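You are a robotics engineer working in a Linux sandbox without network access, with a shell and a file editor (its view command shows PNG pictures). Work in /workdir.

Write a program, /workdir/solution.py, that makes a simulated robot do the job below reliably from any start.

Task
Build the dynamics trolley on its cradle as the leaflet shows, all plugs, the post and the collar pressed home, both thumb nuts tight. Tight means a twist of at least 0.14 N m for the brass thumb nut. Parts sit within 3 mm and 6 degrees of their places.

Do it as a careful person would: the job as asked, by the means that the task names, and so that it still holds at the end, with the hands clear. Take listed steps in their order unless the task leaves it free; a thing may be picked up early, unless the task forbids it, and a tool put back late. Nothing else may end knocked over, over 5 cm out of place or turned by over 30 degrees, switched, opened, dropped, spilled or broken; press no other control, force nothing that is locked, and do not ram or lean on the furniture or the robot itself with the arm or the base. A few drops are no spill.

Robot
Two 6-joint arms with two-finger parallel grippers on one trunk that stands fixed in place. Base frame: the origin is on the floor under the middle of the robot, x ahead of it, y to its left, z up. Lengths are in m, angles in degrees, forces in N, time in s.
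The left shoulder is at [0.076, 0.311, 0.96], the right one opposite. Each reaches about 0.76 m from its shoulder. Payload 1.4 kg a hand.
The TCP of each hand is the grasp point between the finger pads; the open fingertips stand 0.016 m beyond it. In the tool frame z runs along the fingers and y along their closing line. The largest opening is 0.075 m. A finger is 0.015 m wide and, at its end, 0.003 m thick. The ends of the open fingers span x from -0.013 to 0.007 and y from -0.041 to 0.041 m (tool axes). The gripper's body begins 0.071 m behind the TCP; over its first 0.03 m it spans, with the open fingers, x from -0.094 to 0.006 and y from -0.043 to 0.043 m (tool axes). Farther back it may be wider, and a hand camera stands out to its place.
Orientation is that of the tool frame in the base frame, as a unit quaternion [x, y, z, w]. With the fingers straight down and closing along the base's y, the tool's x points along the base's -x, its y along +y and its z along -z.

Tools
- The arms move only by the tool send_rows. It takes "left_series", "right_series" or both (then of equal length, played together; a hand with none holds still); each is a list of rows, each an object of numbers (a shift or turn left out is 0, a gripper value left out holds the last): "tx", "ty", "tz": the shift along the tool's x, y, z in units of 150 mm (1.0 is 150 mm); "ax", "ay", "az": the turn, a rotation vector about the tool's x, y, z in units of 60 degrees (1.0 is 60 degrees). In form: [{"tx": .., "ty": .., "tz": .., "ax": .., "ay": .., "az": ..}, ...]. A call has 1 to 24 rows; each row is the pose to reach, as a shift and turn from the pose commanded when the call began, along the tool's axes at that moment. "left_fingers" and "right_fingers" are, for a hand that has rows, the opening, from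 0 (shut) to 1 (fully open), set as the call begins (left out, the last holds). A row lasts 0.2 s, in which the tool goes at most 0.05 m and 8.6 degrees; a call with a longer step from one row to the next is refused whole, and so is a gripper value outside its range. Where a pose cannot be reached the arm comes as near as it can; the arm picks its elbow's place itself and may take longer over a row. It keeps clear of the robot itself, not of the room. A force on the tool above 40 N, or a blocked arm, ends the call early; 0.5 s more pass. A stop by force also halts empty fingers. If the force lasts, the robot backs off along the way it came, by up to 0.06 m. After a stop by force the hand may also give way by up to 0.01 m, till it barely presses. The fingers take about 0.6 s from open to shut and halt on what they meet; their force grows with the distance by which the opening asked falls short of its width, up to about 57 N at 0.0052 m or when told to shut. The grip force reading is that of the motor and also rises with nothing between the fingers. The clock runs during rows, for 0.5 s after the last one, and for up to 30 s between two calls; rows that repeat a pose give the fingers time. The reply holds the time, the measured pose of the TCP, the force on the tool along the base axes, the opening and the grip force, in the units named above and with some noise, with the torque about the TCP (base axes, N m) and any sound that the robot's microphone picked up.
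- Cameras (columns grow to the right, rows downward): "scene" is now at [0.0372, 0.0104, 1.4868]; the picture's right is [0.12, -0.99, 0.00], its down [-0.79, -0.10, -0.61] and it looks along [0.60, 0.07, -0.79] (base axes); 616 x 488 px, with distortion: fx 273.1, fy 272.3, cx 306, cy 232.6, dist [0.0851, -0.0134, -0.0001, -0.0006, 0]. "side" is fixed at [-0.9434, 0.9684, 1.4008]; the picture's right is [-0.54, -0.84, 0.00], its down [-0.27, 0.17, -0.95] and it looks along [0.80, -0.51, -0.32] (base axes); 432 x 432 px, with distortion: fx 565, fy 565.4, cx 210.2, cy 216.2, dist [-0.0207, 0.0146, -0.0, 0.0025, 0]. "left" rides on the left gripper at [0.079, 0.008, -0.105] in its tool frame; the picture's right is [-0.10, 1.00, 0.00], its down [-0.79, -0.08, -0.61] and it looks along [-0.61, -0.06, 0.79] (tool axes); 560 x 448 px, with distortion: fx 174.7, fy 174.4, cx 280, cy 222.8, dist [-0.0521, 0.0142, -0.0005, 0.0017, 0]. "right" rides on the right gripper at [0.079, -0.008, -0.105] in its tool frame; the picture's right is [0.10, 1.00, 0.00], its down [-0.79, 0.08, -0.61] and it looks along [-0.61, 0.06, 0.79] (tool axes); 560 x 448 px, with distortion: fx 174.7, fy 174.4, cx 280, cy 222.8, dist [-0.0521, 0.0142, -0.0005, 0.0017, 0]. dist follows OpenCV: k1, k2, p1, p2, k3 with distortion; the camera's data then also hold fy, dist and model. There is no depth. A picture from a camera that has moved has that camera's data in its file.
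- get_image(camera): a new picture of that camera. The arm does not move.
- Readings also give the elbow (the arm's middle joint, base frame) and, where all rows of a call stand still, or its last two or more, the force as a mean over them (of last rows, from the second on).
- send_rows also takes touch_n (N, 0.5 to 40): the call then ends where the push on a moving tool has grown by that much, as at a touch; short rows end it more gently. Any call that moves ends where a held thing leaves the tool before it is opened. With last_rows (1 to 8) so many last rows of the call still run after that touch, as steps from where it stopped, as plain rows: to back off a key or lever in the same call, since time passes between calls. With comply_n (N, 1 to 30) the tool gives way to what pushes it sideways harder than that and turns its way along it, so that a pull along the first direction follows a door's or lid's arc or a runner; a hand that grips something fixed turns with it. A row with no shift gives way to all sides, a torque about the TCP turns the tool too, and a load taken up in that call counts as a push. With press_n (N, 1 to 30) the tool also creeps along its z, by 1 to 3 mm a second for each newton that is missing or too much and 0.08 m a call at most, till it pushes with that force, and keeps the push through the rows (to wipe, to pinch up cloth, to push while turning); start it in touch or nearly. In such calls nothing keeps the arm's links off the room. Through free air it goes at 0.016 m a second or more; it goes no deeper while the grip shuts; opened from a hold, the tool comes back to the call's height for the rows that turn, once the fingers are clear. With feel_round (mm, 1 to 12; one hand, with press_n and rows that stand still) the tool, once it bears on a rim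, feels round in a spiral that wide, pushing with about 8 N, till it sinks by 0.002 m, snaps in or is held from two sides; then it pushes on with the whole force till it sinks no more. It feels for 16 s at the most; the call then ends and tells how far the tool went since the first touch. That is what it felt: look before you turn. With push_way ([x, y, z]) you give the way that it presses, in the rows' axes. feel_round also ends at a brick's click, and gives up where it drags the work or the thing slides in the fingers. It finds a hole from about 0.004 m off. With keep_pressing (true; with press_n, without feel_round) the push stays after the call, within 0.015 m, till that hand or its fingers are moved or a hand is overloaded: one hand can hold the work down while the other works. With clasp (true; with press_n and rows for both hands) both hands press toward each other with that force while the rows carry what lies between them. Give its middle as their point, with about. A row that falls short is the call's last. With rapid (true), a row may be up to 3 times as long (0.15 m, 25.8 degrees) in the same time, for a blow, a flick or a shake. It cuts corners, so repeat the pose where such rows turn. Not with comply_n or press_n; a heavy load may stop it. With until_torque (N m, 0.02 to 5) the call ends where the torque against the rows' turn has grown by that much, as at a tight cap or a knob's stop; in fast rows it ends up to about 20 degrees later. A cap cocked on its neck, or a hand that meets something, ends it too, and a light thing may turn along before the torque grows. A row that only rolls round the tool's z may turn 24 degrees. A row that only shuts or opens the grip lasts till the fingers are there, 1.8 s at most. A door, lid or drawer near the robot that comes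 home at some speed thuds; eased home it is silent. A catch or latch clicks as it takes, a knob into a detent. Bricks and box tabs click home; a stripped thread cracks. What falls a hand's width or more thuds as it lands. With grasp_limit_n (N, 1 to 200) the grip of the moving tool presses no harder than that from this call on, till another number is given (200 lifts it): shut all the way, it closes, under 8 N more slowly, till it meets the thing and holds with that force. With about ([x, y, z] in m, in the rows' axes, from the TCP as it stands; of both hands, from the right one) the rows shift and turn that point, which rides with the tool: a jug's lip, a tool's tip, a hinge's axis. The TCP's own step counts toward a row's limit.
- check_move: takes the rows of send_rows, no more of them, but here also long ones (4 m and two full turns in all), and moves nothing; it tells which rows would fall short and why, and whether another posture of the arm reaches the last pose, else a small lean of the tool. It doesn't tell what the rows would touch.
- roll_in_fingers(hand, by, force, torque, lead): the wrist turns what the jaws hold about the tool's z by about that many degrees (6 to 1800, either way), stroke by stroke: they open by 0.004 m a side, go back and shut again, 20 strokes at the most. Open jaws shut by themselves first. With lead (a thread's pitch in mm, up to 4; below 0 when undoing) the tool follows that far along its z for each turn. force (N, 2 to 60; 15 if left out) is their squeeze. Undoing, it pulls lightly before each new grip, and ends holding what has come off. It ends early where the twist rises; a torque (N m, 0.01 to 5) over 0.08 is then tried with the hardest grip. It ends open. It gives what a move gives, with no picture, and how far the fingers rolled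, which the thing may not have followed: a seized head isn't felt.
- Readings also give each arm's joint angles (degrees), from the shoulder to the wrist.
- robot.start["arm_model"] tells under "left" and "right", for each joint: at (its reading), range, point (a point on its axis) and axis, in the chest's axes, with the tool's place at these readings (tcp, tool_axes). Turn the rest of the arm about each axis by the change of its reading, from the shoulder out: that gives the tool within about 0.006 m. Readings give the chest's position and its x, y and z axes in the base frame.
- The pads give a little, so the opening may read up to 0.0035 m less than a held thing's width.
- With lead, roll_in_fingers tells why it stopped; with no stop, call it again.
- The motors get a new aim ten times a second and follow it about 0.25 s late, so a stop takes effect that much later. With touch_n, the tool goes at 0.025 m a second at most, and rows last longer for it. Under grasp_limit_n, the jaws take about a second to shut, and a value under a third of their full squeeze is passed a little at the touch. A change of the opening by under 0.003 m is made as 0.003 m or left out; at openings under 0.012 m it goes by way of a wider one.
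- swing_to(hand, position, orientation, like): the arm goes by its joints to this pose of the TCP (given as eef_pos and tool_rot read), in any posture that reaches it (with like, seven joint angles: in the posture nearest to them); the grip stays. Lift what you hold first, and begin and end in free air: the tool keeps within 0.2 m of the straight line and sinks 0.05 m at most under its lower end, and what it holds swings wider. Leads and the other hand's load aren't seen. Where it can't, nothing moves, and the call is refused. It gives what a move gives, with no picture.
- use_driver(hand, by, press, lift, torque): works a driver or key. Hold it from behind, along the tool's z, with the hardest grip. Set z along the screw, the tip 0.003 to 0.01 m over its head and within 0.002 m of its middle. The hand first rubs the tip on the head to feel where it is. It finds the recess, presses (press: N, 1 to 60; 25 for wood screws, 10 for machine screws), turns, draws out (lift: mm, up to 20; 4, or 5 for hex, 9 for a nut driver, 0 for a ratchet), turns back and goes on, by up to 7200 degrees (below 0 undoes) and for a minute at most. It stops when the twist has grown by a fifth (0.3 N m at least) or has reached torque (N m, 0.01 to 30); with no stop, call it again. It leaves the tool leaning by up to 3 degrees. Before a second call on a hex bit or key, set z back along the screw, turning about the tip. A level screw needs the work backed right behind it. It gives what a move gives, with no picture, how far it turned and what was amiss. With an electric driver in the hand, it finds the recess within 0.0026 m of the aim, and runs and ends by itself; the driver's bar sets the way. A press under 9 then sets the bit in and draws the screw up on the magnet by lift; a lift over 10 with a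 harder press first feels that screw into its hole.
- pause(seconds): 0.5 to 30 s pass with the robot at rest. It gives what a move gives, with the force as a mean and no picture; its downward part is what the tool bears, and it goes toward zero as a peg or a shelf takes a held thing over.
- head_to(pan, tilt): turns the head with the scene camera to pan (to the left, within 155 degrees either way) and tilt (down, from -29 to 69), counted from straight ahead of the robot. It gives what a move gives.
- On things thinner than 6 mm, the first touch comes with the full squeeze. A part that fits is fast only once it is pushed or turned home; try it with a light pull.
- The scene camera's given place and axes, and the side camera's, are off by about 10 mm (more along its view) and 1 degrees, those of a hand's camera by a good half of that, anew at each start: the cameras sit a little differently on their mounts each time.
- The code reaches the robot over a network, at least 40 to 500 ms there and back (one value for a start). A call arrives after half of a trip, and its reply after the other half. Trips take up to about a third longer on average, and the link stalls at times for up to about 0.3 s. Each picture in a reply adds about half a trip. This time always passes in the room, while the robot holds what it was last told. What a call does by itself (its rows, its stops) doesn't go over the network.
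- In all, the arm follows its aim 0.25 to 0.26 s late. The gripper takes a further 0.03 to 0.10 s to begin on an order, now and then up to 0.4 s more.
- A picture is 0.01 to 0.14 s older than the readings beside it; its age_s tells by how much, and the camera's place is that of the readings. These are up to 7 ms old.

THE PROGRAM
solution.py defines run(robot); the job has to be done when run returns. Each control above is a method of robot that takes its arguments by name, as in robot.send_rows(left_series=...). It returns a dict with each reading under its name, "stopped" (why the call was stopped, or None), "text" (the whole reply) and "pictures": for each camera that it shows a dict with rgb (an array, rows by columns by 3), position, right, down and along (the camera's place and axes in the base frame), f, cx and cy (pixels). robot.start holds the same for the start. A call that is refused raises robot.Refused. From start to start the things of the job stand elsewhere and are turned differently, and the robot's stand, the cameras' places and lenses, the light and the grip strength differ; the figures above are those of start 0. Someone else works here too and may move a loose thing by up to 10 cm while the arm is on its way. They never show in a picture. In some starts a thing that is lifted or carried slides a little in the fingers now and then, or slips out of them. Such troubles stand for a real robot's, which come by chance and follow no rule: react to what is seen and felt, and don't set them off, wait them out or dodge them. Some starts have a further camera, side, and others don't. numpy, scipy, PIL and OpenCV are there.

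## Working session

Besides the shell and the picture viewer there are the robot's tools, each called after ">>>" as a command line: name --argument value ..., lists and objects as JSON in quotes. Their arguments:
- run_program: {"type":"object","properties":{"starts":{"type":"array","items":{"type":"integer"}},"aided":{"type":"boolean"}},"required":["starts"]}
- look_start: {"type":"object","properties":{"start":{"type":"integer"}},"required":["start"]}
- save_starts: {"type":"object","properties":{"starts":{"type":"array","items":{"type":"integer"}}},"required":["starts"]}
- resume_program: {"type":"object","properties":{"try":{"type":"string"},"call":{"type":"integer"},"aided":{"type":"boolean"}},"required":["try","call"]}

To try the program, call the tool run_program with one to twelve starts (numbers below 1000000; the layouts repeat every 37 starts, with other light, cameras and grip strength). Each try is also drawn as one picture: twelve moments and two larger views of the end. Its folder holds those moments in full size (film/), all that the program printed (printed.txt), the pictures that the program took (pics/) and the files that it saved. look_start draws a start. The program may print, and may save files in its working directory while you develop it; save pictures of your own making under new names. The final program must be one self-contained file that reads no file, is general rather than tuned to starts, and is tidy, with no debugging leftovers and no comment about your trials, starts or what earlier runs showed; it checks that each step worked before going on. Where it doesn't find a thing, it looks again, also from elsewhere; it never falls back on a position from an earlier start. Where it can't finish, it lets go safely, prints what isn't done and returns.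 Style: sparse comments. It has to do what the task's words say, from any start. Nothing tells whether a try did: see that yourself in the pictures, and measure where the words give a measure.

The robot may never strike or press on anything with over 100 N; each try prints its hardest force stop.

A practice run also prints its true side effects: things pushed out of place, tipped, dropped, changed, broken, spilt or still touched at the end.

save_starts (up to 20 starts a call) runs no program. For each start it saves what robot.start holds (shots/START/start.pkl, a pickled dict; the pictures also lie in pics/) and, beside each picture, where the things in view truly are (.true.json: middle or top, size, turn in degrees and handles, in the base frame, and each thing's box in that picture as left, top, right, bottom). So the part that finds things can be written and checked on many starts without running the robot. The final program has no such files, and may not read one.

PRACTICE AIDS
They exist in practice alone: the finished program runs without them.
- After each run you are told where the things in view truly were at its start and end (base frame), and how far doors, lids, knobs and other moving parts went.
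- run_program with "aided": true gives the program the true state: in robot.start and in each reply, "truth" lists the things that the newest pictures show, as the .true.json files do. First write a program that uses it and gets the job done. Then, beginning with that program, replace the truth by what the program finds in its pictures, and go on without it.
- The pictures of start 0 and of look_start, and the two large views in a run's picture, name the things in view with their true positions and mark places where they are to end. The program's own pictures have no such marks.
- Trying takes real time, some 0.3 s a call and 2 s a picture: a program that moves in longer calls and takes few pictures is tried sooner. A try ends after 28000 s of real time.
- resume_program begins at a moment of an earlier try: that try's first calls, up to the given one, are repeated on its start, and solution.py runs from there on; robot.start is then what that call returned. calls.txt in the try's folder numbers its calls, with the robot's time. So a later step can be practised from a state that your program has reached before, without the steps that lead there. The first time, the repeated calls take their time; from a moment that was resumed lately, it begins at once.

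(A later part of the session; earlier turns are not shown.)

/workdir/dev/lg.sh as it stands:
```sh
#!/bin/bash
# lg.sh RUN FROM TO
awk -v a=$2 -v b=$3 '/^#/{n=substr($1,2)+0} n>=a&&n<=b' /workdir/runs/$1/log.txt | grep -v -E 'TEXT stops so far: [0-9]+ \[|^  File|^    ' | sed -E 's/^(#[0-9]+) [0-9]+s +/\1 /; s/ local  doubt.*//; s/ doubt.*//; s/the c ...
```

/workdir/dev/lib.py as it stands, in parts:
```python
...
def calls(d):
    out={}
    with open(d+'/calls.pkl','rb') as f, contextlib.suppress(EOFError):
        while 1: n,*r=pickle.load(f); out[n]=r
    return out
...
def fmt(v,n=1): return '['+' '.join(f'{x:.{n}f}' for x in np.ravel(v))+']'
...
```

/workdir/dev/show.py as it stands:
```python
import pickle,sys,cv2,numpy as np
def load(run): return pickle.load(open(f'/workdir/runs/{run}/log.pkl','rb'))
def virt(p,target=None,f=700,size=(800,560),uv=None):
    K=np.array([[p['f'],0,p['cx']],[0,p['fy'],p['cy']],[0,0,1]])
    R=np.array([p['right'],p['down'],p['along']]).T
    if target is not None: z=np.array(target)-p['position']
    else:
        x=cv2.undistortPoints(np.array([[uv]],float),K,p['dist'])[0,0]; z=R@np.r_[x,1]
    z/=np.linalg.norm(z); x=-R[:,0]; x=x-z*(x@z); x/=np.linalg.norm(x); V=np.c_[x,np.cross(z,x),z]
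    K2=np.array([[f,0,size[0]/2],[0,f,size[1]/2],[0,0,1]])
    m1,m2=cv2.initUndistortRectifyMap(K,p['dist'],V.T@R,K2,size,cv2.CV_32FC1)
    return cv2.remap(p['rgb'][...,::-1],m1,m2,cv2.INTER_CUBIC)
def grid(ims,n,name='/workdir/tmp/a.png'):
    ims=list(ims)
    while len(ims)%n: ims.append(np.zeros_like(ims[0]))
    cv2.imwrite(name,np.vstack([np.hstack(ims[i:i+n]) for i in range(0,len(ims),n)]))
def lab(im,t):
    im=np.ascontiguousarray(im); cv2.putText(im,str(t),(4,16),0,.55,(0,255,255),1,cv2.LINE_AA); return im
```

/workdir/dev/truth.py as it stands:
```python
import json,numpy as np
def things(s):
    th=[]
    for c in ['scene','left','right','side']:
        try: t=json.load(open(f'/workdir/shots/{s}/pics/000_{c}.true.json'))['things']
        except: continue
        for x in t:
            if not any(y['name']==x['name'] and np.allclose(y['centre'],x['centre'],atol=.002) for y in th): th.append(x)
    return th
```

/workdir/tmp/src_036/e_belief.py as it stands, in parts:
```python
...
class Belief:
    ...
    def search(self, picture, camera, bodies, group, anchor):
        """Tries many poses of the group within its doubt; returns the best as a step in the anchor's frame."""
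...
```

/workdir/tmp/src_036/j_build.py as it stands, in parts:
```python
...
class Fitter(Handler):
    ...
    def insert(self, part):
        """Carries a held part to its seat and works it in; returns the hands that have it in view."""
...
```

```bash
cd /workdir && bash dev/lg.sh 036_start155 262 282; bash dev/lg.sh 036_start155 926 942; bash dev/lg.sh 036_start149 276 294
```

```text
#262 look r cradle 0.34 keeper 0.33
#267 locate rl 0.73 moved [0.4 0.5 -0.4][3.7 -1.6 -1.1] T? 
#271 locate rl 0.74 moved [0.2 0.2 -0.4][-0.3 -0.7 -0.3] T? 
#278 settle 3.65 in 4
#279 closed 0.0/17.2 [-1.4 -2.5 -7.2][-0.9 -1.0 0.1]
#279 TROUBLE Trouble the left fingers missed the keeper shut1770<close_on1792<close_on2726<hand_over1917<bring2474<fit2541<act2689
Fitting the keeper, attempt 1: the left fingers missed the keeper.
#927 look r cradle 0.54
#928 look l cradle 0.58
#928 locate rl 0.73 moved [-0.9 -0.9 1.2][1.9 -1.3 0.3] T? 
#928 REVIEW nut 0.73 [-0.2 -0.9 -0.6]2 T?
#929 STROKES right 11 10
#931 look r cradle 0.43 nut 0.82
#934 look r cradle 0.42 nut 0.84
#936 look r cradle 0.40
#939 settle 5.53 in 3
#940 TROUBLE Trouble the right fingers missed the nut shut1770<take_hold2389<tighten2392<<lambda>2549<act2689
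Tightening the nut, attempt 1: the right fingers missed the nut.
#279 locate lr 0.71 moved [-1.5 2.6 0][2.4 -2.1 -2.5] T? 
#283 locate lr 0.69 moved [0.1 -0.1 -0.1][0.6 0.3 0.1] T? 
#291 settle 4.44 in 4
#292 closed 0.0/39.6 [3.2 12.5 -10.3][-0.2 2.9 3.0]
#292 TROUBLE Trouble the right fingers missed the keeper shut1770<close_on1792<close_on2726<hand_over1917<bring2474<fit2541<act2689
Fitting the keeper, attempt 1: the right fingers missed the keeper.
```

```bash
cd /workdir && cat > tmp/jq.py <<'E'
import sys; sys.path.insert(0,'/workdir/dev')
from lib import *
for a in sys.argv[1:]:
    run,h,ns=a.split(':'); L=calls(f'/workdir/runs/{run}'); a,b=map(int,ns.split('-')); print(run)
    for n in range(a,b+1):
        nm,k,r=L[n]
        if nm=='send_rows' and h+'_series' in k:
            R=Rotation.from_quat(r[h+'_tool_rot']).as_matrix()
            cm=[fmt(R@np.array([last['tx'],last['ty'],last['tz']])*150,0) for last in (k[h+'_series'][0],k[h+'_series'][-1])]
            print('  ',n,len(k[h+'_series']),'cmd',*cm,'pos',fmt(np.array(r[h+'_eef_pos'])*1000),'q',fmt(np.delete(r[h+'_joint angles'],2)),'F',fmt(r[h+'_ft_force'],0),f"{r[h+'_opening']*1000:.1f}",{a:b for a,b in k.items() if 'series' not in a})
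        else: print('  ',n,nm,list(k))
E
python3 tmp/jq.py 036_start155:left:267-281 036_start155:right:934-941 036_start149:right:279-294
```

```text
036_start155
   267 get_image ['camera']
   268 2 cmd [-4 5 -8] [-4 5 -8] pos [267.9 72.0 1001.8] q [23.7 -22.0 137.3 17.9 52.1 41.1] F [2 -2 2] 24.1 {}
   269 9 cmd [0 -9 -7] [10 -27 -19] pos [281.0 49.9 987.8] q [26.0 -16.0 139.7 5.1 51.3 44.8] F [0 1 3] 24.1 {}
   270 get_image ['camera']
   271 get_image ['camera']
   272 2 cmd [-6 4 -9] [-6 4 -3] pos [278.4 51.2 982.6] q [25.9 -15.5 139.7 6.1 50.9 43.7] F [2 -1 0] 24.1 {}
   273 2 cmd [10 -1 10] [7 -3 5] pos [279.6 50.2 987.0] q [25.9 -16.1 139.8 5.3 51.0 44.0] F [2 -1 1] 24.1 {}
   274 5 cmd [9 -7 5] [15 -18 -3] pos [288.4 38.5 976.0] q [27.6 -11.3 138.1 3.2 52.6 44.8] F [-3 6 0] 23.9 {}
   275 2 cmd [-6 -2 3] [-2 -0 1] pos [288.1 38.4 975.8] q [27.6 -11.3 138.1 3.3 52.5 44.7] F [-3 5 -0] 23.9 {}
   276 2 cmd [-3 -2 3] [-0 -0 0] pos [288.2 38.3 975.8] q [27.7 -11.3 138.1 3.2 52.5 44.7] F [-2 4 -1] 23.9 {}
   277 2 cmd [-3 -2 3] [-0 -1 0] pos [288.1 38.0 975.7] q [27.8 -11.3 138.1 3.2 52.7 44.8] F [-1 6 -1] 23.9 {}
   278 2 cmd [-4 -3 3] [-0 -0 0] pos [288.2 37.8 975.5] q [27.9 -11.3 138.1 3.2 52.9 44.8] F [-2 6 -0] 23.9 {}
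   279 2 cmd [-2 9 -7] [-2 9 -7] pos [290.0 35.6 978.6] q [27.9 -11.2 138.0 2.0 52.5 44.8] F [-0 -0 -0] 0.0 {'grasp_limit_n': 200, 'left_fingers': 0.0}
   280 send_rows ['right_series']
   281 2 cmd [2 -2 3] [2 -2 3] pos [289.9 35.6 978.8] q [27.9 -11.2 138.0 2.0 52.5 44.9] F [-0 0 0] 0.0 {}
036_start155
   934 get_image ['camera']
   935 4 cmd [-6 -7 -31] [-7 -4 -42] pos [429.9 -3.4 848.4] q [40.8 50.4 61.4 65.4 81.4 -74.6] F [2 3 10] 31.4 {'right_fingers': 0.4266666666666667}
   936 get_image ['camera']
   937 2 cmd [0 0 -2] [-0 -0 -2] pos [429.6 -3.0 848.3] q [40.9 50.4 61.4 65.4 81.5 -74.6] F [0 1 9] 31.4 {}
   938 2 cmd [-1 -4 -4] [-4 -2 -4] pos [429.5 -3.0 847.9] q [40.9 50.4 61.4 65.3 81.6 -74.5] F [0 2 10] 31.5 {}
   939 2 cmd [4 -2 -0] [0 0 -0] pos [429.9 -3.4 847.9] q [40.9 50.4 61.5 65.3 81.7 -74.5] F [-0 1 9] 31.4 {}
   940 2 cmd [2 2 28] [2 2 28] pos [432.3 -2.9 849.8] q [40.8 50.2 61.4 64.9 81.9 -74.5] F [-1 -0 0] 4.6 {'grasp_limit_n': 42, 'right_fingers': 0.0}
   941 send_rows ['left_series']
036_start149
   279 get_image ['camera']
   280 2 cmd [-5 2 7] [-2 1 -1] pos [313.6 -47.1 982.1] q [31.2 -14.9 135.6 5.2 52.2 -29.1] F [1 0 0] 46.2 {}
   281 9 cmd [4 4 -7] [9 23 -17] pos [319.5 -23.1 970.0] q [35.3 -11.5 139.7 -9.0 57.4 -22.2] F [1 -1 2] 46.2 {}
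   282 get_image ['camera']
   283 get_image ['camera']
   284 2 cmd [0 -4 -9] [5 -1 8] pos [320.5 -24.3 967.4] q [35.2 -11.2 139.9 -9.2 57.6 -22.1] F [1 -0 -0] 46.2 {}
   285 2 cmd [-9 -2 -2] [-7 -4 -9] pos [317.3 -25.5 964.4] q [35.3 -11.2 139.8 -8.0 57.5 -22.2] F [-0 0 -0] 46.2 {}
   286 2 cmd [6 4 16] [2 2 4] pos [317.9 -25.6 965.4] q [35.2 -11.4 139.9 -8.1 57.5 -22.4] F [0 -0 1] 46.2 {}
   287 5 cmd [5 8 -0] [11 22 -2] pos [325.9 -13.6 957.0] q [36.7 -7.5 139.3 -12.4 59.6 -21.0] F [-3 -5 0] 46.2 {}
   288 2 cmd [-3 -0 -2] [-3 -0 -2] pos [326.0 -12.8 956.7] q [37.0 -7.5 139.3 -12.5 60.1 -20.7] F [-2 -5 0] 46.2 {}
   289 2 cmd [0 2 3] [-4 -1 -3] pos [326.0 -12.8 956.6] q [37.0 -7.4 139.3 -12.4 60.1 -20.8] F [-3 -3 0] 46.2 {}
   290 2 cmd [2 2 4] [2 2 4] pos [326.0 -12.6 956.8] q [37.0 -7.5 139.3 -12.5 60.1 -20.8] F [-1 -4 0] 46.2 {}
   291 2 cmd [2 1 3] [-3 -2 -4] pos [326.1 -12.7 956.6] q [37.0 -7.4 139.3 -12.5 60.1 -21.0] F [-2 -4 1] 46.2 {}
   292 2 cmd [5 -8 -0] [5 -8 -0] pos [320.7 -12.1 954.5] q [37.0 -7.4 139.2 -11.5 58.7 -20.9] F [-2 -2 1] 0.0 {'grasp_limit_n': 200, 'right_fingers': 0.0}
   293 send_rows ['left_series']
   294 2 cmd [-4 -0 -2] [-4 -0 -2] pos [321.6 -12.8 954.4] q [37.0 -7.4 139.2 -11.5 59.1 -20.9] F [-1 -1 0] 0.0 {}
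```

```bash
cd /workdir && cat tmp/sh.py; bash dev/lg.sh 036_start155 905 975; cd tmp; python3 sh.py 3 036_start155:927,928,931,934,936
```

```text
import sys; sys.path.insert(0,'/workdir/dev')
from show import grid,lab
import cv2,glob
ims=[]
for a in sys.argv[2:]:
    run,ns=a.split(':'); d=glob.glob(f'/workdir/runs/{run}')[0]
    for n in ns.split(','): ims.append(cv2.imread(f'{d}/ov/{int(n):04d}.jpg'))
grid(ims,int(sys.argv[1]))
#905 look r board 0.78 nut 0.72
#912 locate rl 0.70 moved [0 0.3 0.2][-2.2 -0.6 -0.2] T? 
#915 locate rl 0.72 moved [0 0.2 -0.2][0.1 0 0.1] T? 
#918 ready [1.4 1.5 12.0]1 T? F[0 -1 -1]
#919 sunk [-0.4 -0.7 0.6]1 T? F[-2 -2 0]
#920 gauge 1.3 [-1.5 -1.9 0.7]1 T? F[-2 -2 0]
#920 ENTER nut True [-1.5 -1.9 0.7]1 T? F[-2 -2 0] lean 2
#923 gauge -0.8 [-2.4 -0.6 -2.7]0 T? F[-0 0 6]
#924 HOME nut True [0 0.2 -1.3]0 T? F[5 4 3]
#927 look r cradle 0.54
#928 look l cradle 0.58
#928 locate rl 0.73 moved [-0.9 -0.9 1.2][1.9 -1.3 0.3] T? 
#928 REVIEW nut 0.73 [-0.2 -0.9 -0.6]2 T?
#929 STROKES right 11 10
#931 look r cradle 0.43 nut 0.82
#934 look r cradle 0.42 nut 0.84
#936 look r cradle 0.40
#939 settle 5.53 in 3
#940 TROUBLE Trouble the right fingers missed the nut shut1770<take_hold2389<tighten2392<<lambda>2549<act2689
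Tightening the nut, attempt 1: the right fingers missed the nut.
#944 STROKES right 11 10
#946 look r cradle 0.38 nut 0.81
#948 look r cradle 0.35 nut 0.83
#950 look r cradle 0.35
#975 look r cradle 0.33
```

View /workdir/tmp/a.png

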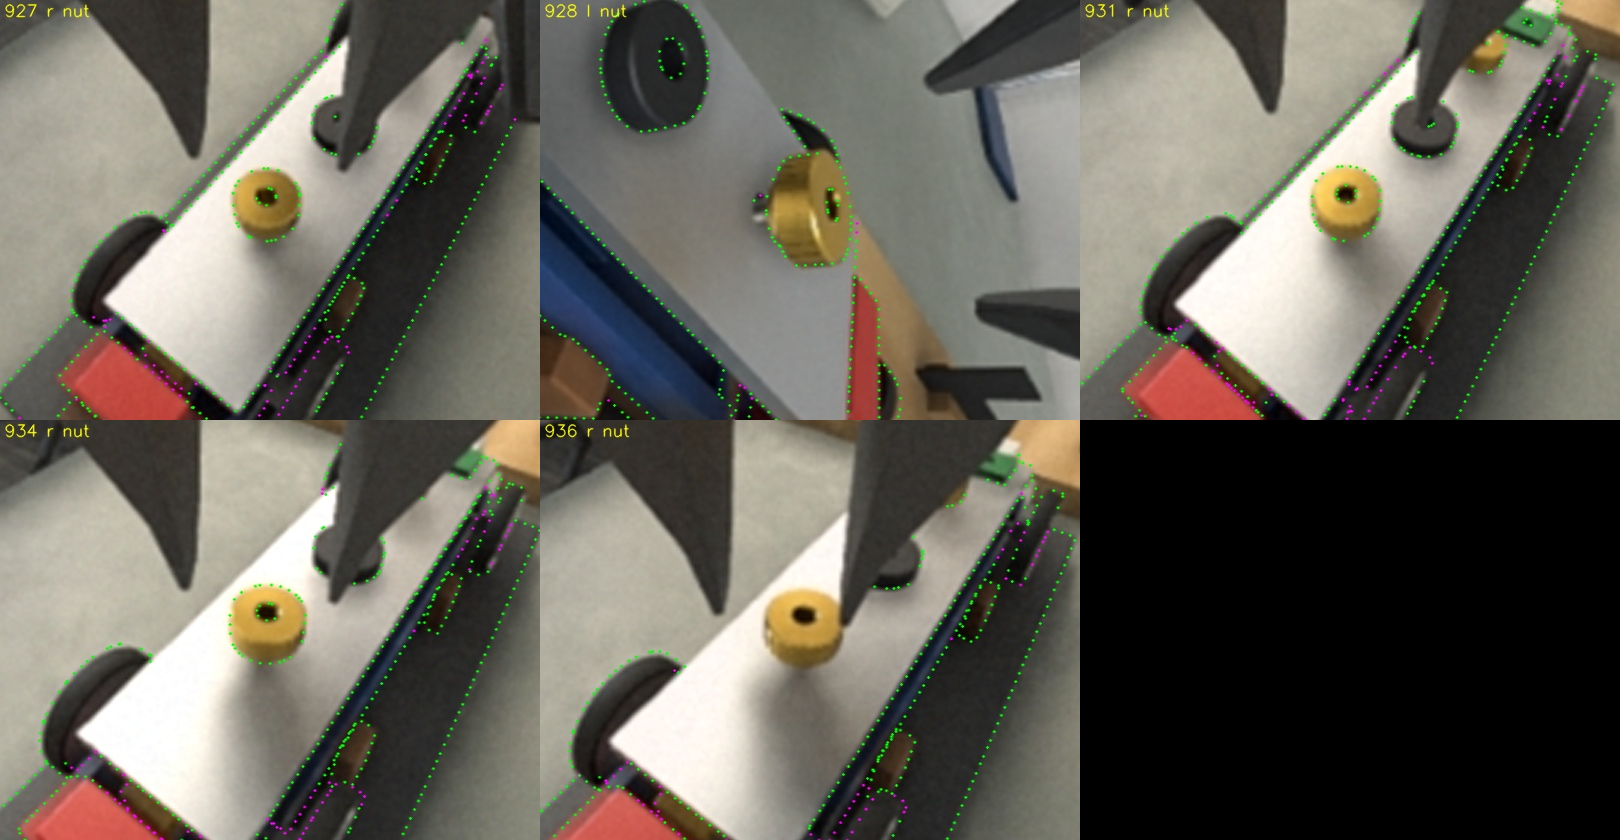

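```bash
cd /workdir && cat > tmp/snap.py <<'E'
import sys,glob,re
for pat in sys.argv[1:]:
  for d in sorted(glob.glob(f'/workdir/runs/{pat}_*')):
    out=[];cur=None;name=None;last=None;mode='h'
    for l in open(d+'/log.txt'):
        m=re.search(r'ENTER (.*?) True',l)
        if m: name=m.group(1);mode='h';cur=[];
        m=re.search(r'POKE (.*)',l)
        if m:
            name=m.group(1);mode='p';cur=[]
        if 'heard' in l and 'snap' in l or re.search(r'TEXT.*snap',l): 
            out.append(f'{name[:4]}{"*" if mode=="p" else ""}:{len(cur or [])+1}'); 
        m=re.search(r'  press \[(.*?)\]',l)
        if m and cur is not None: cur.append(m.group(1))
        m=re.search(r'HOME (.*?) False',l)
        if m and m.group(1) in('keeper','tow eye','buffer','post','clip','collar'): out.append(f'{name[:4]}:FAIL{len(cur)}')
    print(d[-12:],' '.join(out))
E
python3 tmp/snap.py 033 036; grep -n "snap" runs/036_start151/log.txt | head; grep -n -E "TROUBLE|DRAW" runs/036_start151/log.txt | head
```

```text
033_start113 keep:2 keep:2 tow :1 buff:2 post:1 clip:FAIL3 clip*:1 coll:1
033_start117 keep:FAIL5 keep*:2 keep:2 tow :6 buff:2 post:1 clip:1 coll:1
033_start120 keep:2 keep:2 tow :FAIL2 tow *:2 buff:FAIL6 buff*:2 post:1 clip:1 coll:1
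033_start125 keep:2 keep:2 tow :2 buff:2 post:FAIL4
033_start126 keep:2 keep:2
033_start132 keep:1 keep:3 tow :FAIL3 tow *:1 buff:1 post:3 clip:FAIL3 clip*:2 coll:2
033_start141 keep:2 keep:2 tow :2 buff:2 post:1 clip:2 coll:1
033_start144 keep:1 keep:2 tow :1 buff:1 post:1 clip:2 coll:1
036_start148 keep:2 keep:2 tow :7 buff:2 post:1 clip:2 coll:1
036_start149 keep:2 keep:1 tow :2 buff:2 post:1 clip:2 coll:1
036_start151 keep:2 keep:3 tow :FAIL9
036_start153 keep:9 keep:2 tow :2 buff:FAIL10 buff*:1 post:1 clip:2 coll:1
036_start155 keep:2 keep:1 tow :2 buff:2 post:8 clip:1 coll:1
036_start156 keep:2 keep:7 tow :1 buff:2 post:6 clip:2 coll:1
036_start159 keep:1 keep:2 tow :2 buff:2 post:1 clip:2 coll:1
036_start164 keep:2 keep:2 tow :FAIL8 tow *:1 buff:2 post:2 clip:1 clip*:2
94:#261 442s    TEXT heard: snap [-0.6 -0.6 19.5]
149:#430 699s    TEXT heard: snap [-2.3 -3.8 21.2]
114:#310 525s TROUBLE Trouble the hands cannot meet at the keeper hand_over1904<bring2474<fit2541<act2689
190:#541 865s DRAW OUT tow eye
191:#543 868s TROUBLE Trouble the tow eye has come out of its seat press_home2241<press_home2679<insert2053<bring2475<fit2541<act2689
215:#582 931s TROUBLE Trouble the tow eye is not home confirm2324<confirm2748<fit2543<act2689
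225:#607 975s DRAW OUT tow eye
226:#610 980s TROUBLE Trouble the tow eye is stuck draw_out1830<draw_out2699<grasp1813<pick_up2438<bring2469<fit2541<act2689
228:#614 986s TROUBLE ZeroDivisionError float division by zero locate1347<locate2652<review2304<review2681<confirm2310<confirm2748<fit2543<act2689
230:#616 988s TROUBLE ZeroDivisionError float division by zero locate1347<locate2652<review2304<review2681<confirm2310<confirm2748<fit2543<act2689
232:#618 990s TROUBLE ZeroDivisionError float division by zero locate1347<locate2652<review2304<review2681<confirm2310<confirm2748<fit2543<act2689
234:#620 993s TROUBLE ZeroDivisionError float division by zero locate1347<locate2652<review2304<review2681<confirm2310<confirm2748<fit2543<act2689
```

```bash
cd /workdir && bash dev/lg.sh 036_start151 505 616; bash dev/lg.sh 036_start164 1 9999 | grep -B14 -A22 "HOME tow eye False"
```

```text
#522 swept 19 [-0.5 2.4 8.5]1 T? F[-1 -2 1]
#524 gauge 6.3 [-2.8 2.5 3.5]1 T? F[0 -0 8]
#524 ENTER tow eye True [-2.8 2.5 3.5]1 T? F[0 -0 8] lean 45
#527 press [0 0 -11] [-2.8 3.6 0.7]1 T? F[1 -0 15] [1 -0 15]
#528 press [0 0 -15] [-2.9 4.0 -1.3]1 T? F[1 -1 20] [1 -1 20]
#529 press [1 3 -15] [-2.7 5.4 -1.8]2 T? F[0 -3 21] [0 -3 21]
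#530 press [-1 -3 -15] [-3.6 1.2 -1.6]2 T? F[-1 2 22] [-1 2 22]
#531 press [0 0 -19] [-3.7 2.3 -2.9]3 T? F[-1 0 26] [-1 0 26]
#532 press [1 4 -19] [-3.2 5.8 -3.3]3 T? F[-1 -3 26] [-1 -3 26]
#533 press [-1 -4 -19] [-6.1 1.1 -3.6]3 T? F[0 3 26] [0 3 26]
#534 press [0 0 -22] [-6.2 4.0 -5.6]3 T? F[0 -1 29] [0 -1 29]
#535 press [0 0 -25] [-7.7 4.3 -9.0]3 T? F[3 -1 32] [3 -1 32]
#536 press [1 5 -25] [-7.1 6.3 -9.7]3 T? F[0 -8 33] [0 -8 33]
#537 press [-1 -5 -25] [-8.5 0.5 -9.0]3 T? F[2 5 34] [2 5 34]
#538 press [0 0 -28] [-8.1 2.9 -9.9]3 T? F[-2 -1 38] [-2 -1 38]
#541 locate l 0.74 moved [2.9 0.6 1.5][0 -10.7 1.0] T? 
#541 DRAW OUT tow eye
#543 TROUBLE Trouble the tow eye has come out of its seat press_home2241<press_home2679<insert2053<bring2475<fit2541<act2689
Fitting the tow eye, attempt 1: the tow eye has come out of its seat.
#546 PLAN tow eye 1.5 [('l', 31, 46)] 0s
#552 locate lr 0.50 moved [-0.1 0.7 2.2][1.9 -0.3 0.4] T? 
#555 locate lr 0.57 moved [0.3 0 -6.5][-0.3 0.4 0] T? 
#562 settle 1.23 in 6
#562 ready [1.9 0.2 13.8]0 T? F[-4 -3 -2]
#563 sunk [-0.9 0.2 -1.3]2 T? F[-4 -1 -0]
#565 gauge 4.8 [-2.1 0.6 -4.8]2 T? F[-1 1 10]
#565 ENTER tow eye True [-2.1 0.6 -4.8]2 T? F[-1 1 10] lean 35
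#568 press [0 0 -11] [-1.4 1.7 -5.5]2 T? F[-2 1 16] [-2 1 16]
#569 press [0 0 -15] [-1.9 1.9 -6.3]3 T? F[-3 1 22] [-3 1 22]
#570 press [1 3 -15] [-1.7 5.1 -7.2]4 T? F[-2 -2 21] [-2 -2 21]
#571 press [-1 -3 -15] [-3.1 1.1 -6.7]4 T? F[2 4 21] [2 4 21]
#572 press [0 0 -19] [-3.1 2.2 -7.7]5 T? F[-2 1 28] [-2 1 28]
#573 press [1 4 -19] [-2.3 5.9 -8.2]6 T? F[-2 -2 27] [-2 -2 27]
#574 press [-1 -4 -19] [-5.6 0.6 -10.5]7 T? F[-2 4 26] [-2 4 26]
#575 press [0 0 -22] [-7.3 1.4 -15.1]8 T? F[-3 1 29] [-3 1 29]
#576 press [0 0 -25] [-7.7 1.8 -16.4]8 T? F[-4 1 35] [-4 1 35]
#579 locate l 0.73 moved [-0.4 -0.1 1.8][0.1 0.5 0.1] T? 
#579 HOME tow eye False [-0.1 -1.9 1.0]7 T? F[-2 -0 0]
#582 look l cradle 0.58
#582 locate l 0.66 moved [1.7 0.3 3.9][-0.2 -7.8 0.5] T? 
#582 REVIEW tow eye 0.66 [0.4 -3.2 5.1]15 T?
#582 TROUBLE Trouble the tow eye is not home confirm2324<confirm2748<fit2543<act2689
Fitting the tow eye, attempt 2: the tow eye is not home.
#587 look l cradle 0.65 tow eye 0.67
#590 look l cradle 0.50 tow eye 0.35
#590 pins tow eye kept
#590 PLAN tow eye 1.3 [('l', 31, 8)] 0s
#593 look l cradle 0.60 tow eye 0.52
#598 look l cradle 0.59 tow eye 0.45
#606 closed 31.9/31.4 [0.2 0.1 0.2][0.2 0.1 0]
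#607 look l cradle 0.62 tow eye 0.43
#607 DRAW OUT tow eye
#610 TROUBLE Trouble the tow eye is stuck draw_out1830<draw_out2699<grasp1813<pick_up2438<bring2469<fit2541<act2689
Fitting the tow eye, attempt 3: the tow eye is stuck.
#614 TROUBLE ZeroDivisionError float division by zero locate1347<locate2652<review2304<review2681<confirm2310<confirm2748<fit2543<act2689
Fitting the tow eye, attempt 4: float division by zero.
#616 TROUBLE ZeroDivisionError float division by zero locate1347<locate2652<review2304<review2681<confirm2310<confirm2748<fit2543<act2689
Fitting the tow eye, attempt 5: float division by zero.
#339 ready [1.0 -0.2 14.4]2 T? F[-1 -1 -1]
#340 sunk [-0.2 0.4 10.0]1 T? F[-4 1 3]
#360 swept 20 [-2.6 0.2 9.1]1 T? F[-0 -0 1]
#362 gauge 6.5 [-3.8 -1.6 3.6]1 T? F[1 0 7]
#362 ENTER tow eye True [-3.8 -1.6 3.6]1 T? F[1 0 7] lean 50
#365 press [0 0 -11] [-6.9 -1.2 -2.1]1 T? F[1 1 14] [1 1 14]
#366 press [0 0 -15] [-9.9 -0.4 -8.7]1 T? F[2 -1 19] [2 -1 19]
#367 press [1 3 -15] [-8.8 4.2 -9.3]1 T? F[-1 -3 21] [-1 -3 21]
#368 press [-1 -3 -15] [-10.9 -3.1 -9.1]1 T? F[-1 4 21] [-1 4 21]
#369 press [2 -1 -19] [-12.6 -1.1 -15.2]2 T? F[-2 2 24] [-2 2 24]
#370 press [3 3 -19] [-10.6 5.7 -15.6]2 T? F[-3 -4 26] [-3 -4 26]
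#371 press [1 -5 -19] [-13.1 -3.2 -15.3]2 T? F[-1 4 26] [-1 4 26]
#372 press [5 -2 -22] [-12.5 -1.4 -16.0]1 T? F[-4 2 29] [-4 2 29]
#375 locate l 0.51 moved [0.1 -1.8 1.7][-5.2 0 0] T? 
#375 HOME tow eye False [-2.6 0 2.7]4 T? F[-3 2 0]
#378 look l cradle 0.58
#378 locate l 0.37 moved [-0.3 -0.9 -3.3][3.5 0 -2.9] T? 
#378 REVIEW tow eye 0.37 [-3.7 0.2 -0.5]3 T?
#378 TROUBLE Trouble the tow eye is not home confirm2324<confirm2748<fit2543<act2689
Fitting the tow eye, attempt 2: the tow eye is not home.
#383 look l cradle 0.72 tow eye 0.66
#386 look l cradle 0.72 tow eye 0.72
#386 pins tow eye kept
#387 look l cradle 0.72
#387 locate l 0.69 moved [-0.8 0.2 -0.2][0.2 2.9 -0.1] T? 
#387 REVIEW tow eye 0.69 [-0.1 2.4 0.5]7 T?
#387 POKE tow eye
#389 look l cradle 0.57 tow eye 0.53
#394 TEXT heard: snap [-1.2 1.0 3.1]
#395 press [0 0 -11] [-0.6 2.1 1.0]6 T? [1 -0 16]
#399 DONE 5 tow eye cpu 53
#399 PLAN buffer 4.4 [('r', 17, 30)] 1s
#401 look r board 0.70 buffer 0.73
#403 look r board 0.74 buffer 0.72
#407 closed 16.8/17.4 [0.6 -0.8 0.3][0 -0.2 0.1]
#408 look r board 0.75 buffer 0.61
#414 locate rl 0.69 moved [0 -0.3 0][-0.4 -0.3 -0.1] T? 
```

```bash
cd /workdir/tmp && ls ../runs/036_start151/ov | awk -F. '$1>515 && $1<620' | tr '\n' ' '; python3 sh.py 4 036_start151:$(ls ../runs/036_start151/ov | awk -F. '$1>522 && $1<583 {print $1+0}' | head -12 | paste -sd,)
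```

```text
0524.jpg 0541.jpg 0543.jpg 0551.jpg 0552.jpg 0554.jpg 0555.jpg 0565.jpg 0579.jpg 0582.jpg 0587.jpg 0590.jpg 0593.jpg 0598.jpg 0607.jpg 0609.jpg 
```

View /workdir/tmp/a.png

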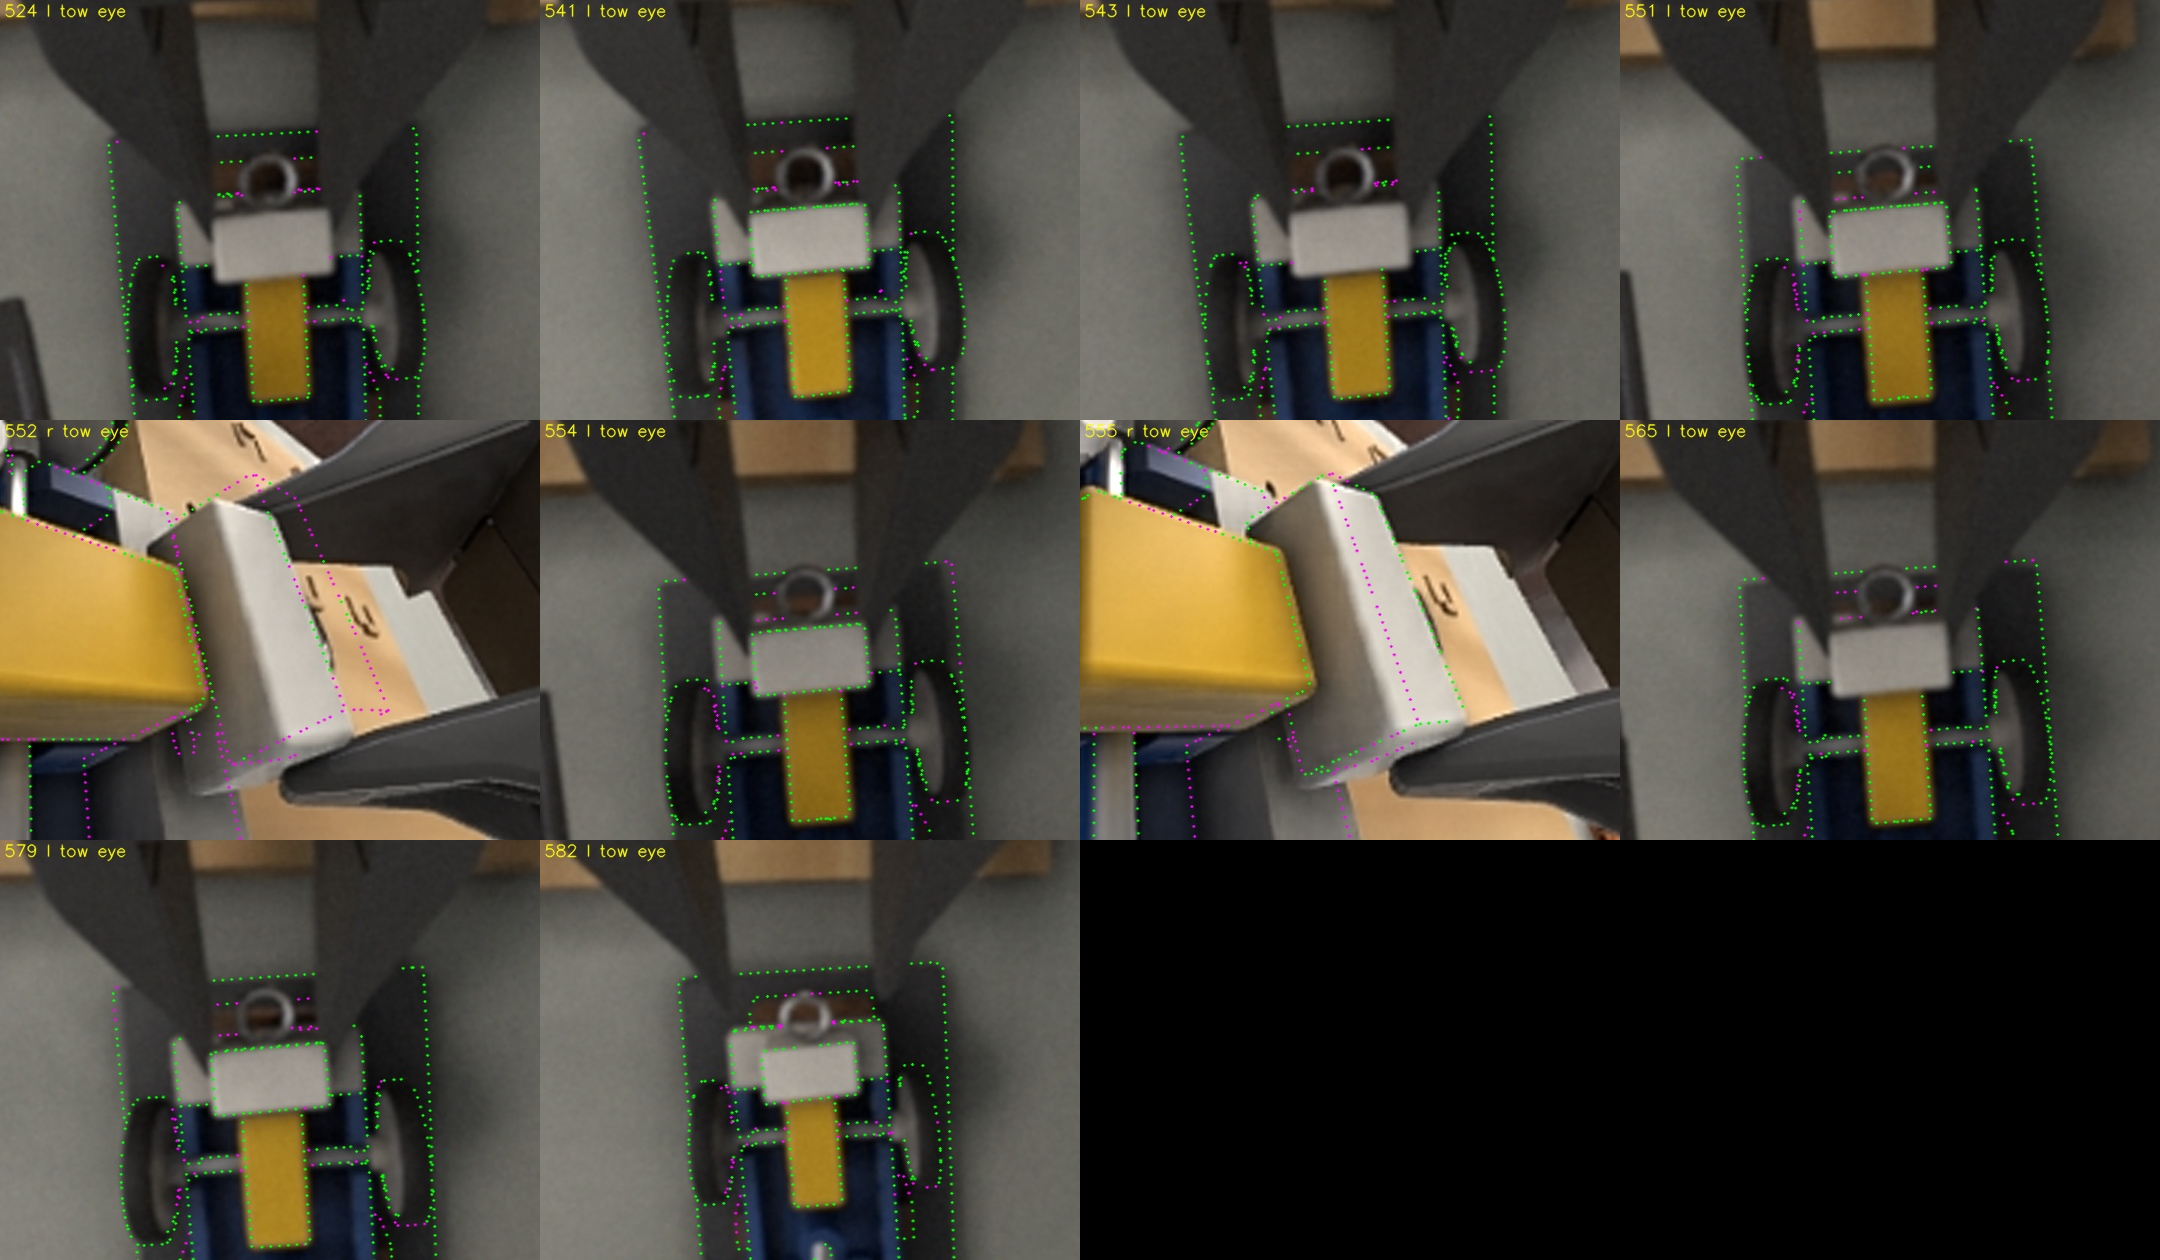

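```bash
cd /workdir && cat dev/ed.py tmp/all.py dev/mock.py dev/go.py; ls tmp/*.py | tr '\n' ' '; nproc; free -m
```

```text
class Edit:
    def __init__(s,f): s.f='/workdir/'+(f if '/' in f else [x for x in ('src/'+y for y in __import__('os').listdir('/workdir/src')) if x.startswith('src/'+f+'_')][0]); s.s=open(s.f).read()
    def __call__(s,a,b):
        assert a in s.s,a
        s.s=s.s.replace(a,b); open(s.f,'w').write(s.s); return s
    def between(s,a,b,new):
        i=s.s.index(a); j=s.s.index(b,i) if b else len(s.s); s.s=s.s[:i]+new+s.s[j:]; open(s.f,'w').write(s.s); return s
import sys; sys.path.insert(0,'/workdir/dev')
from mock import *
for s in map(int,sys.argv[2:]):
    c=mock(world(s,int(sys.argv[1]),Builder)); out=[]; t=time.time(); pl=c.plan
    def plan(part,*a):
        r=pl(part,*a); c.d=desc(c,part,part.carrier.pose@part.place,r[1]); return r
    c.plan=plan
    for b in c.boards: b.place=inv(c.cradle.pose)@b.pose
    for k in range(17):
        c.seen=''; p=assign(c,k); name=p.name; p.turned=0
        try:
            c.current=p; p.kind.thin and c.lean(p); e=c.bring(p,0)
            if p.kind.pressed: p.local=at(z=3)@p.place; c.poke(p,0)
            seat_it(p); [c.travel(x,x.home) for x in e[1:]]; out.append(f'{name[:4]}:{c.d} {c.seen}')
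            if name=='nut':
                h,g=c.strokes(p,p.carrier.pose@c.nut_place(p,np.inf)); out[-1]+=f' {h.name[0]}{len(g)}@{np.degrees(np.arccos(-g[0,2,2])):.0f}'
                c.approach(p,Grip(h,g[0],25)); c.slide(h,p.pose@g[0]); c.follow(h,c.arc(h,p,g,15)); c.let_go(h); p.local=c.nut_place(p,np.inf)
        except Trouble as e:
            out.append(f'{name[:4]}:{c.d} !!{e}@'+'<'.join(f.name+str(f.lineno) for f in traceback.extract_tb(e.__traceback__)[2:4]))
            seat_it(p)
            for h in c.hands: h.held=None; h.q=h.home
    c.put_back(0); c.park()
    print(s,c.cradle.pose[:2,3].round(-1).astype(int),' | '.join(out),round(time.time()-t),flush=True)
import sys; sys.path.insert(0,'/workdir/tmp')
from pl import *
def mock(c,verbose=False):
    W={}
    def follow(hand,path,**k):
        hand.q=hand.aim=path[-1]; c.rows=getattr(c,'rows',0)+len(path)
        if k.get('opening') is not None: hand.opening=k['opening']
    def send(hand,aims,opening=None,**k):
        if opening is not None: hand.opening=opening or W[hand]
    co,w=c.close_on,c.watch
    def close_on(p,g,*a): W[g.hand]=g.width; co(p,g,*a)
    def watch(hand,part,*a):
        t=time.time(); r=w(hand,part,*a); s=[part.pose[:3,3]-h.camera.pose[:3,3] for h in [hand]+r]
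        c.seen=(f'{norm(s[1]):.0f}mm{np.degrees(np.arccos(unit(s[0])@unit(s[1]))):.0f}d' if r else 'NOEYE')+(f'({time.time()-t:.0f}s)' if time.time()-t>4 else '')
        if part.kind.thin: c.seen+=f' face{abs(unit(s[-1])@hand.pose[:3,1]):.2f}'; getattr(c,'ds',[]).append('W'+c.seen)
        return r
    c.follow,c.send,c.close_on,c.watch=follow,send,close_on,watch
    c.look=lambda h,*w:{b:1 for b in w}; c.swing=lambda *a:None; c.settle=lambda *a,**k:0; c.push=lambda *a,**k:None; c.study=lambda *a,**k:None; c.review=lambda *a:1; c.has_entered=lambda p:True; c.sweep=c.zigzag=lambda *a:None; c.locate=lambda *a,**k:1; c.gauge=lambda p:0
    return c
"""python3 dev/go.py FIRST LAST [RUN CALL]: writes a dev solution.py"""
import sys,glob
a,b=sys.argv[1:3]
if len(sys.argv)>3:
    d=glob.glob(f'/workdir/runs/{sys.argv[3]}*')[0]
    init=f"r=Rec(robot,{sys.argv[4]}); c=load('{d}/s{sys.argv[4]}.pkl',r); refresh(c)"; first='pass'
else: init='r=Rec(robot); c=Dev(r)'; first="c.persist('survey',lambda a:c.survey()); c.say('surveyed'); dump(c,f's{r.n}.pkl')"
open('/workdir/solution.py','w').write(f'''import sys; sys.path.insert(0,'/workdir/dev')
from lib import *
Dev=talkative(TOP)
def run(robot):
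    {init}
    with quiet():
        try:
            {first}
            for k in range({a},{b}):
                c.mount(*STEPS[k]); c.say('DONE',k,STEPS[k][0]); dump(c,f's{{r.n}}.pkl')
            c.persist('board',c.put_back); c.park(); c.say('END')
        except Exception: traceback.print_exc(file=sys.stdout); dump(c,f'x{{r.n}}.pkl')
    r.save()
''')
tmp/all.py tmp/ba.py tmp/bl.py tmp/blk.py tmp/c30.py tmp/cd.py tmp/cdm.py tmp/chk.py tmp/chk2.py tmp/chk3.py tmp/d1.py tmp/dr.py tmp/drift.py tmp/e.py tmp/e1.py tmp/e2.py tmp/e3.py tmp/e30.py tmp/e31.py tmp/e32.py tmp/e33.py tmp/e34.py tmp/e35.py tmp/e36.py tmp/e37.py tmp/e38.py tmp/e39.py tmp/e4.py tmp/e40.py tmp/e41.py tmp/e43.py tmp/e44.py tmp/e5.py tmp/ed2.py tmp/ent.py tmp/es.py tmp/ev.py tmp/evo.py tmp/f1.py tmp/fing.py tmp/fing2.py tmp/fing3.py tmp/fp.py tmp/fr.py tmp/g.py tmp/held.py tmp/hs.py tmp/hs2.py tmp/hy.py tmp/id.py tmp/id2.py tmp/id3.py tmp/id4.py tmp/id5.py tmp/jl.py tmp/jq.py tmp/k.py tmp/k1.py tmp/k2.py tmp/kp.py tmp/kp2.py tmp/lay.py tmp/lf.py tmp/lib023.py tmp/lift.py tmp/loc.py tmp/loc2.py tmp/mkset.py tmp/mv.py tmp/nutfit.py tmp/p1.py tmp/p2.py tmp/p3.py tmp/pk.py tmp/pl.py tmp/pl2.py tmp/pr.py tmp/q.py tmp/q1.py tmp/q2.py tmp/r1.py tmp/r2.py tmp/reach.py tmp/rec.py tmp/rel.py tmp/rot.py tmp/rows.py tmp/rp.py tmp/s1.py tmp/s2.py tmp/s3.py tmp/sh.py tmp/shade.py tmp/sk.py tmp/slim.py tmp/snap.py tmp/sw.py tmp/sw2.py tmp/t.py tmp/t1.py tmp/t2.py tmp/t3.py tmp/t36.py tmp/t4.py tmp/t41.py tmp/t42.py tmp/t50.py tmp/t51.py tmp/t52.py tmp/tab.py tmp/tail.py tmp/tr.py tmp/v.py tmp/vv.py tmp/wt.py tmp/x1.py tmp/yaw.py 2
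               total        used        free      shared  buff/cache   available
Mem:            3984         408        3384          13         471        3576
Swap:              0           0           0
```

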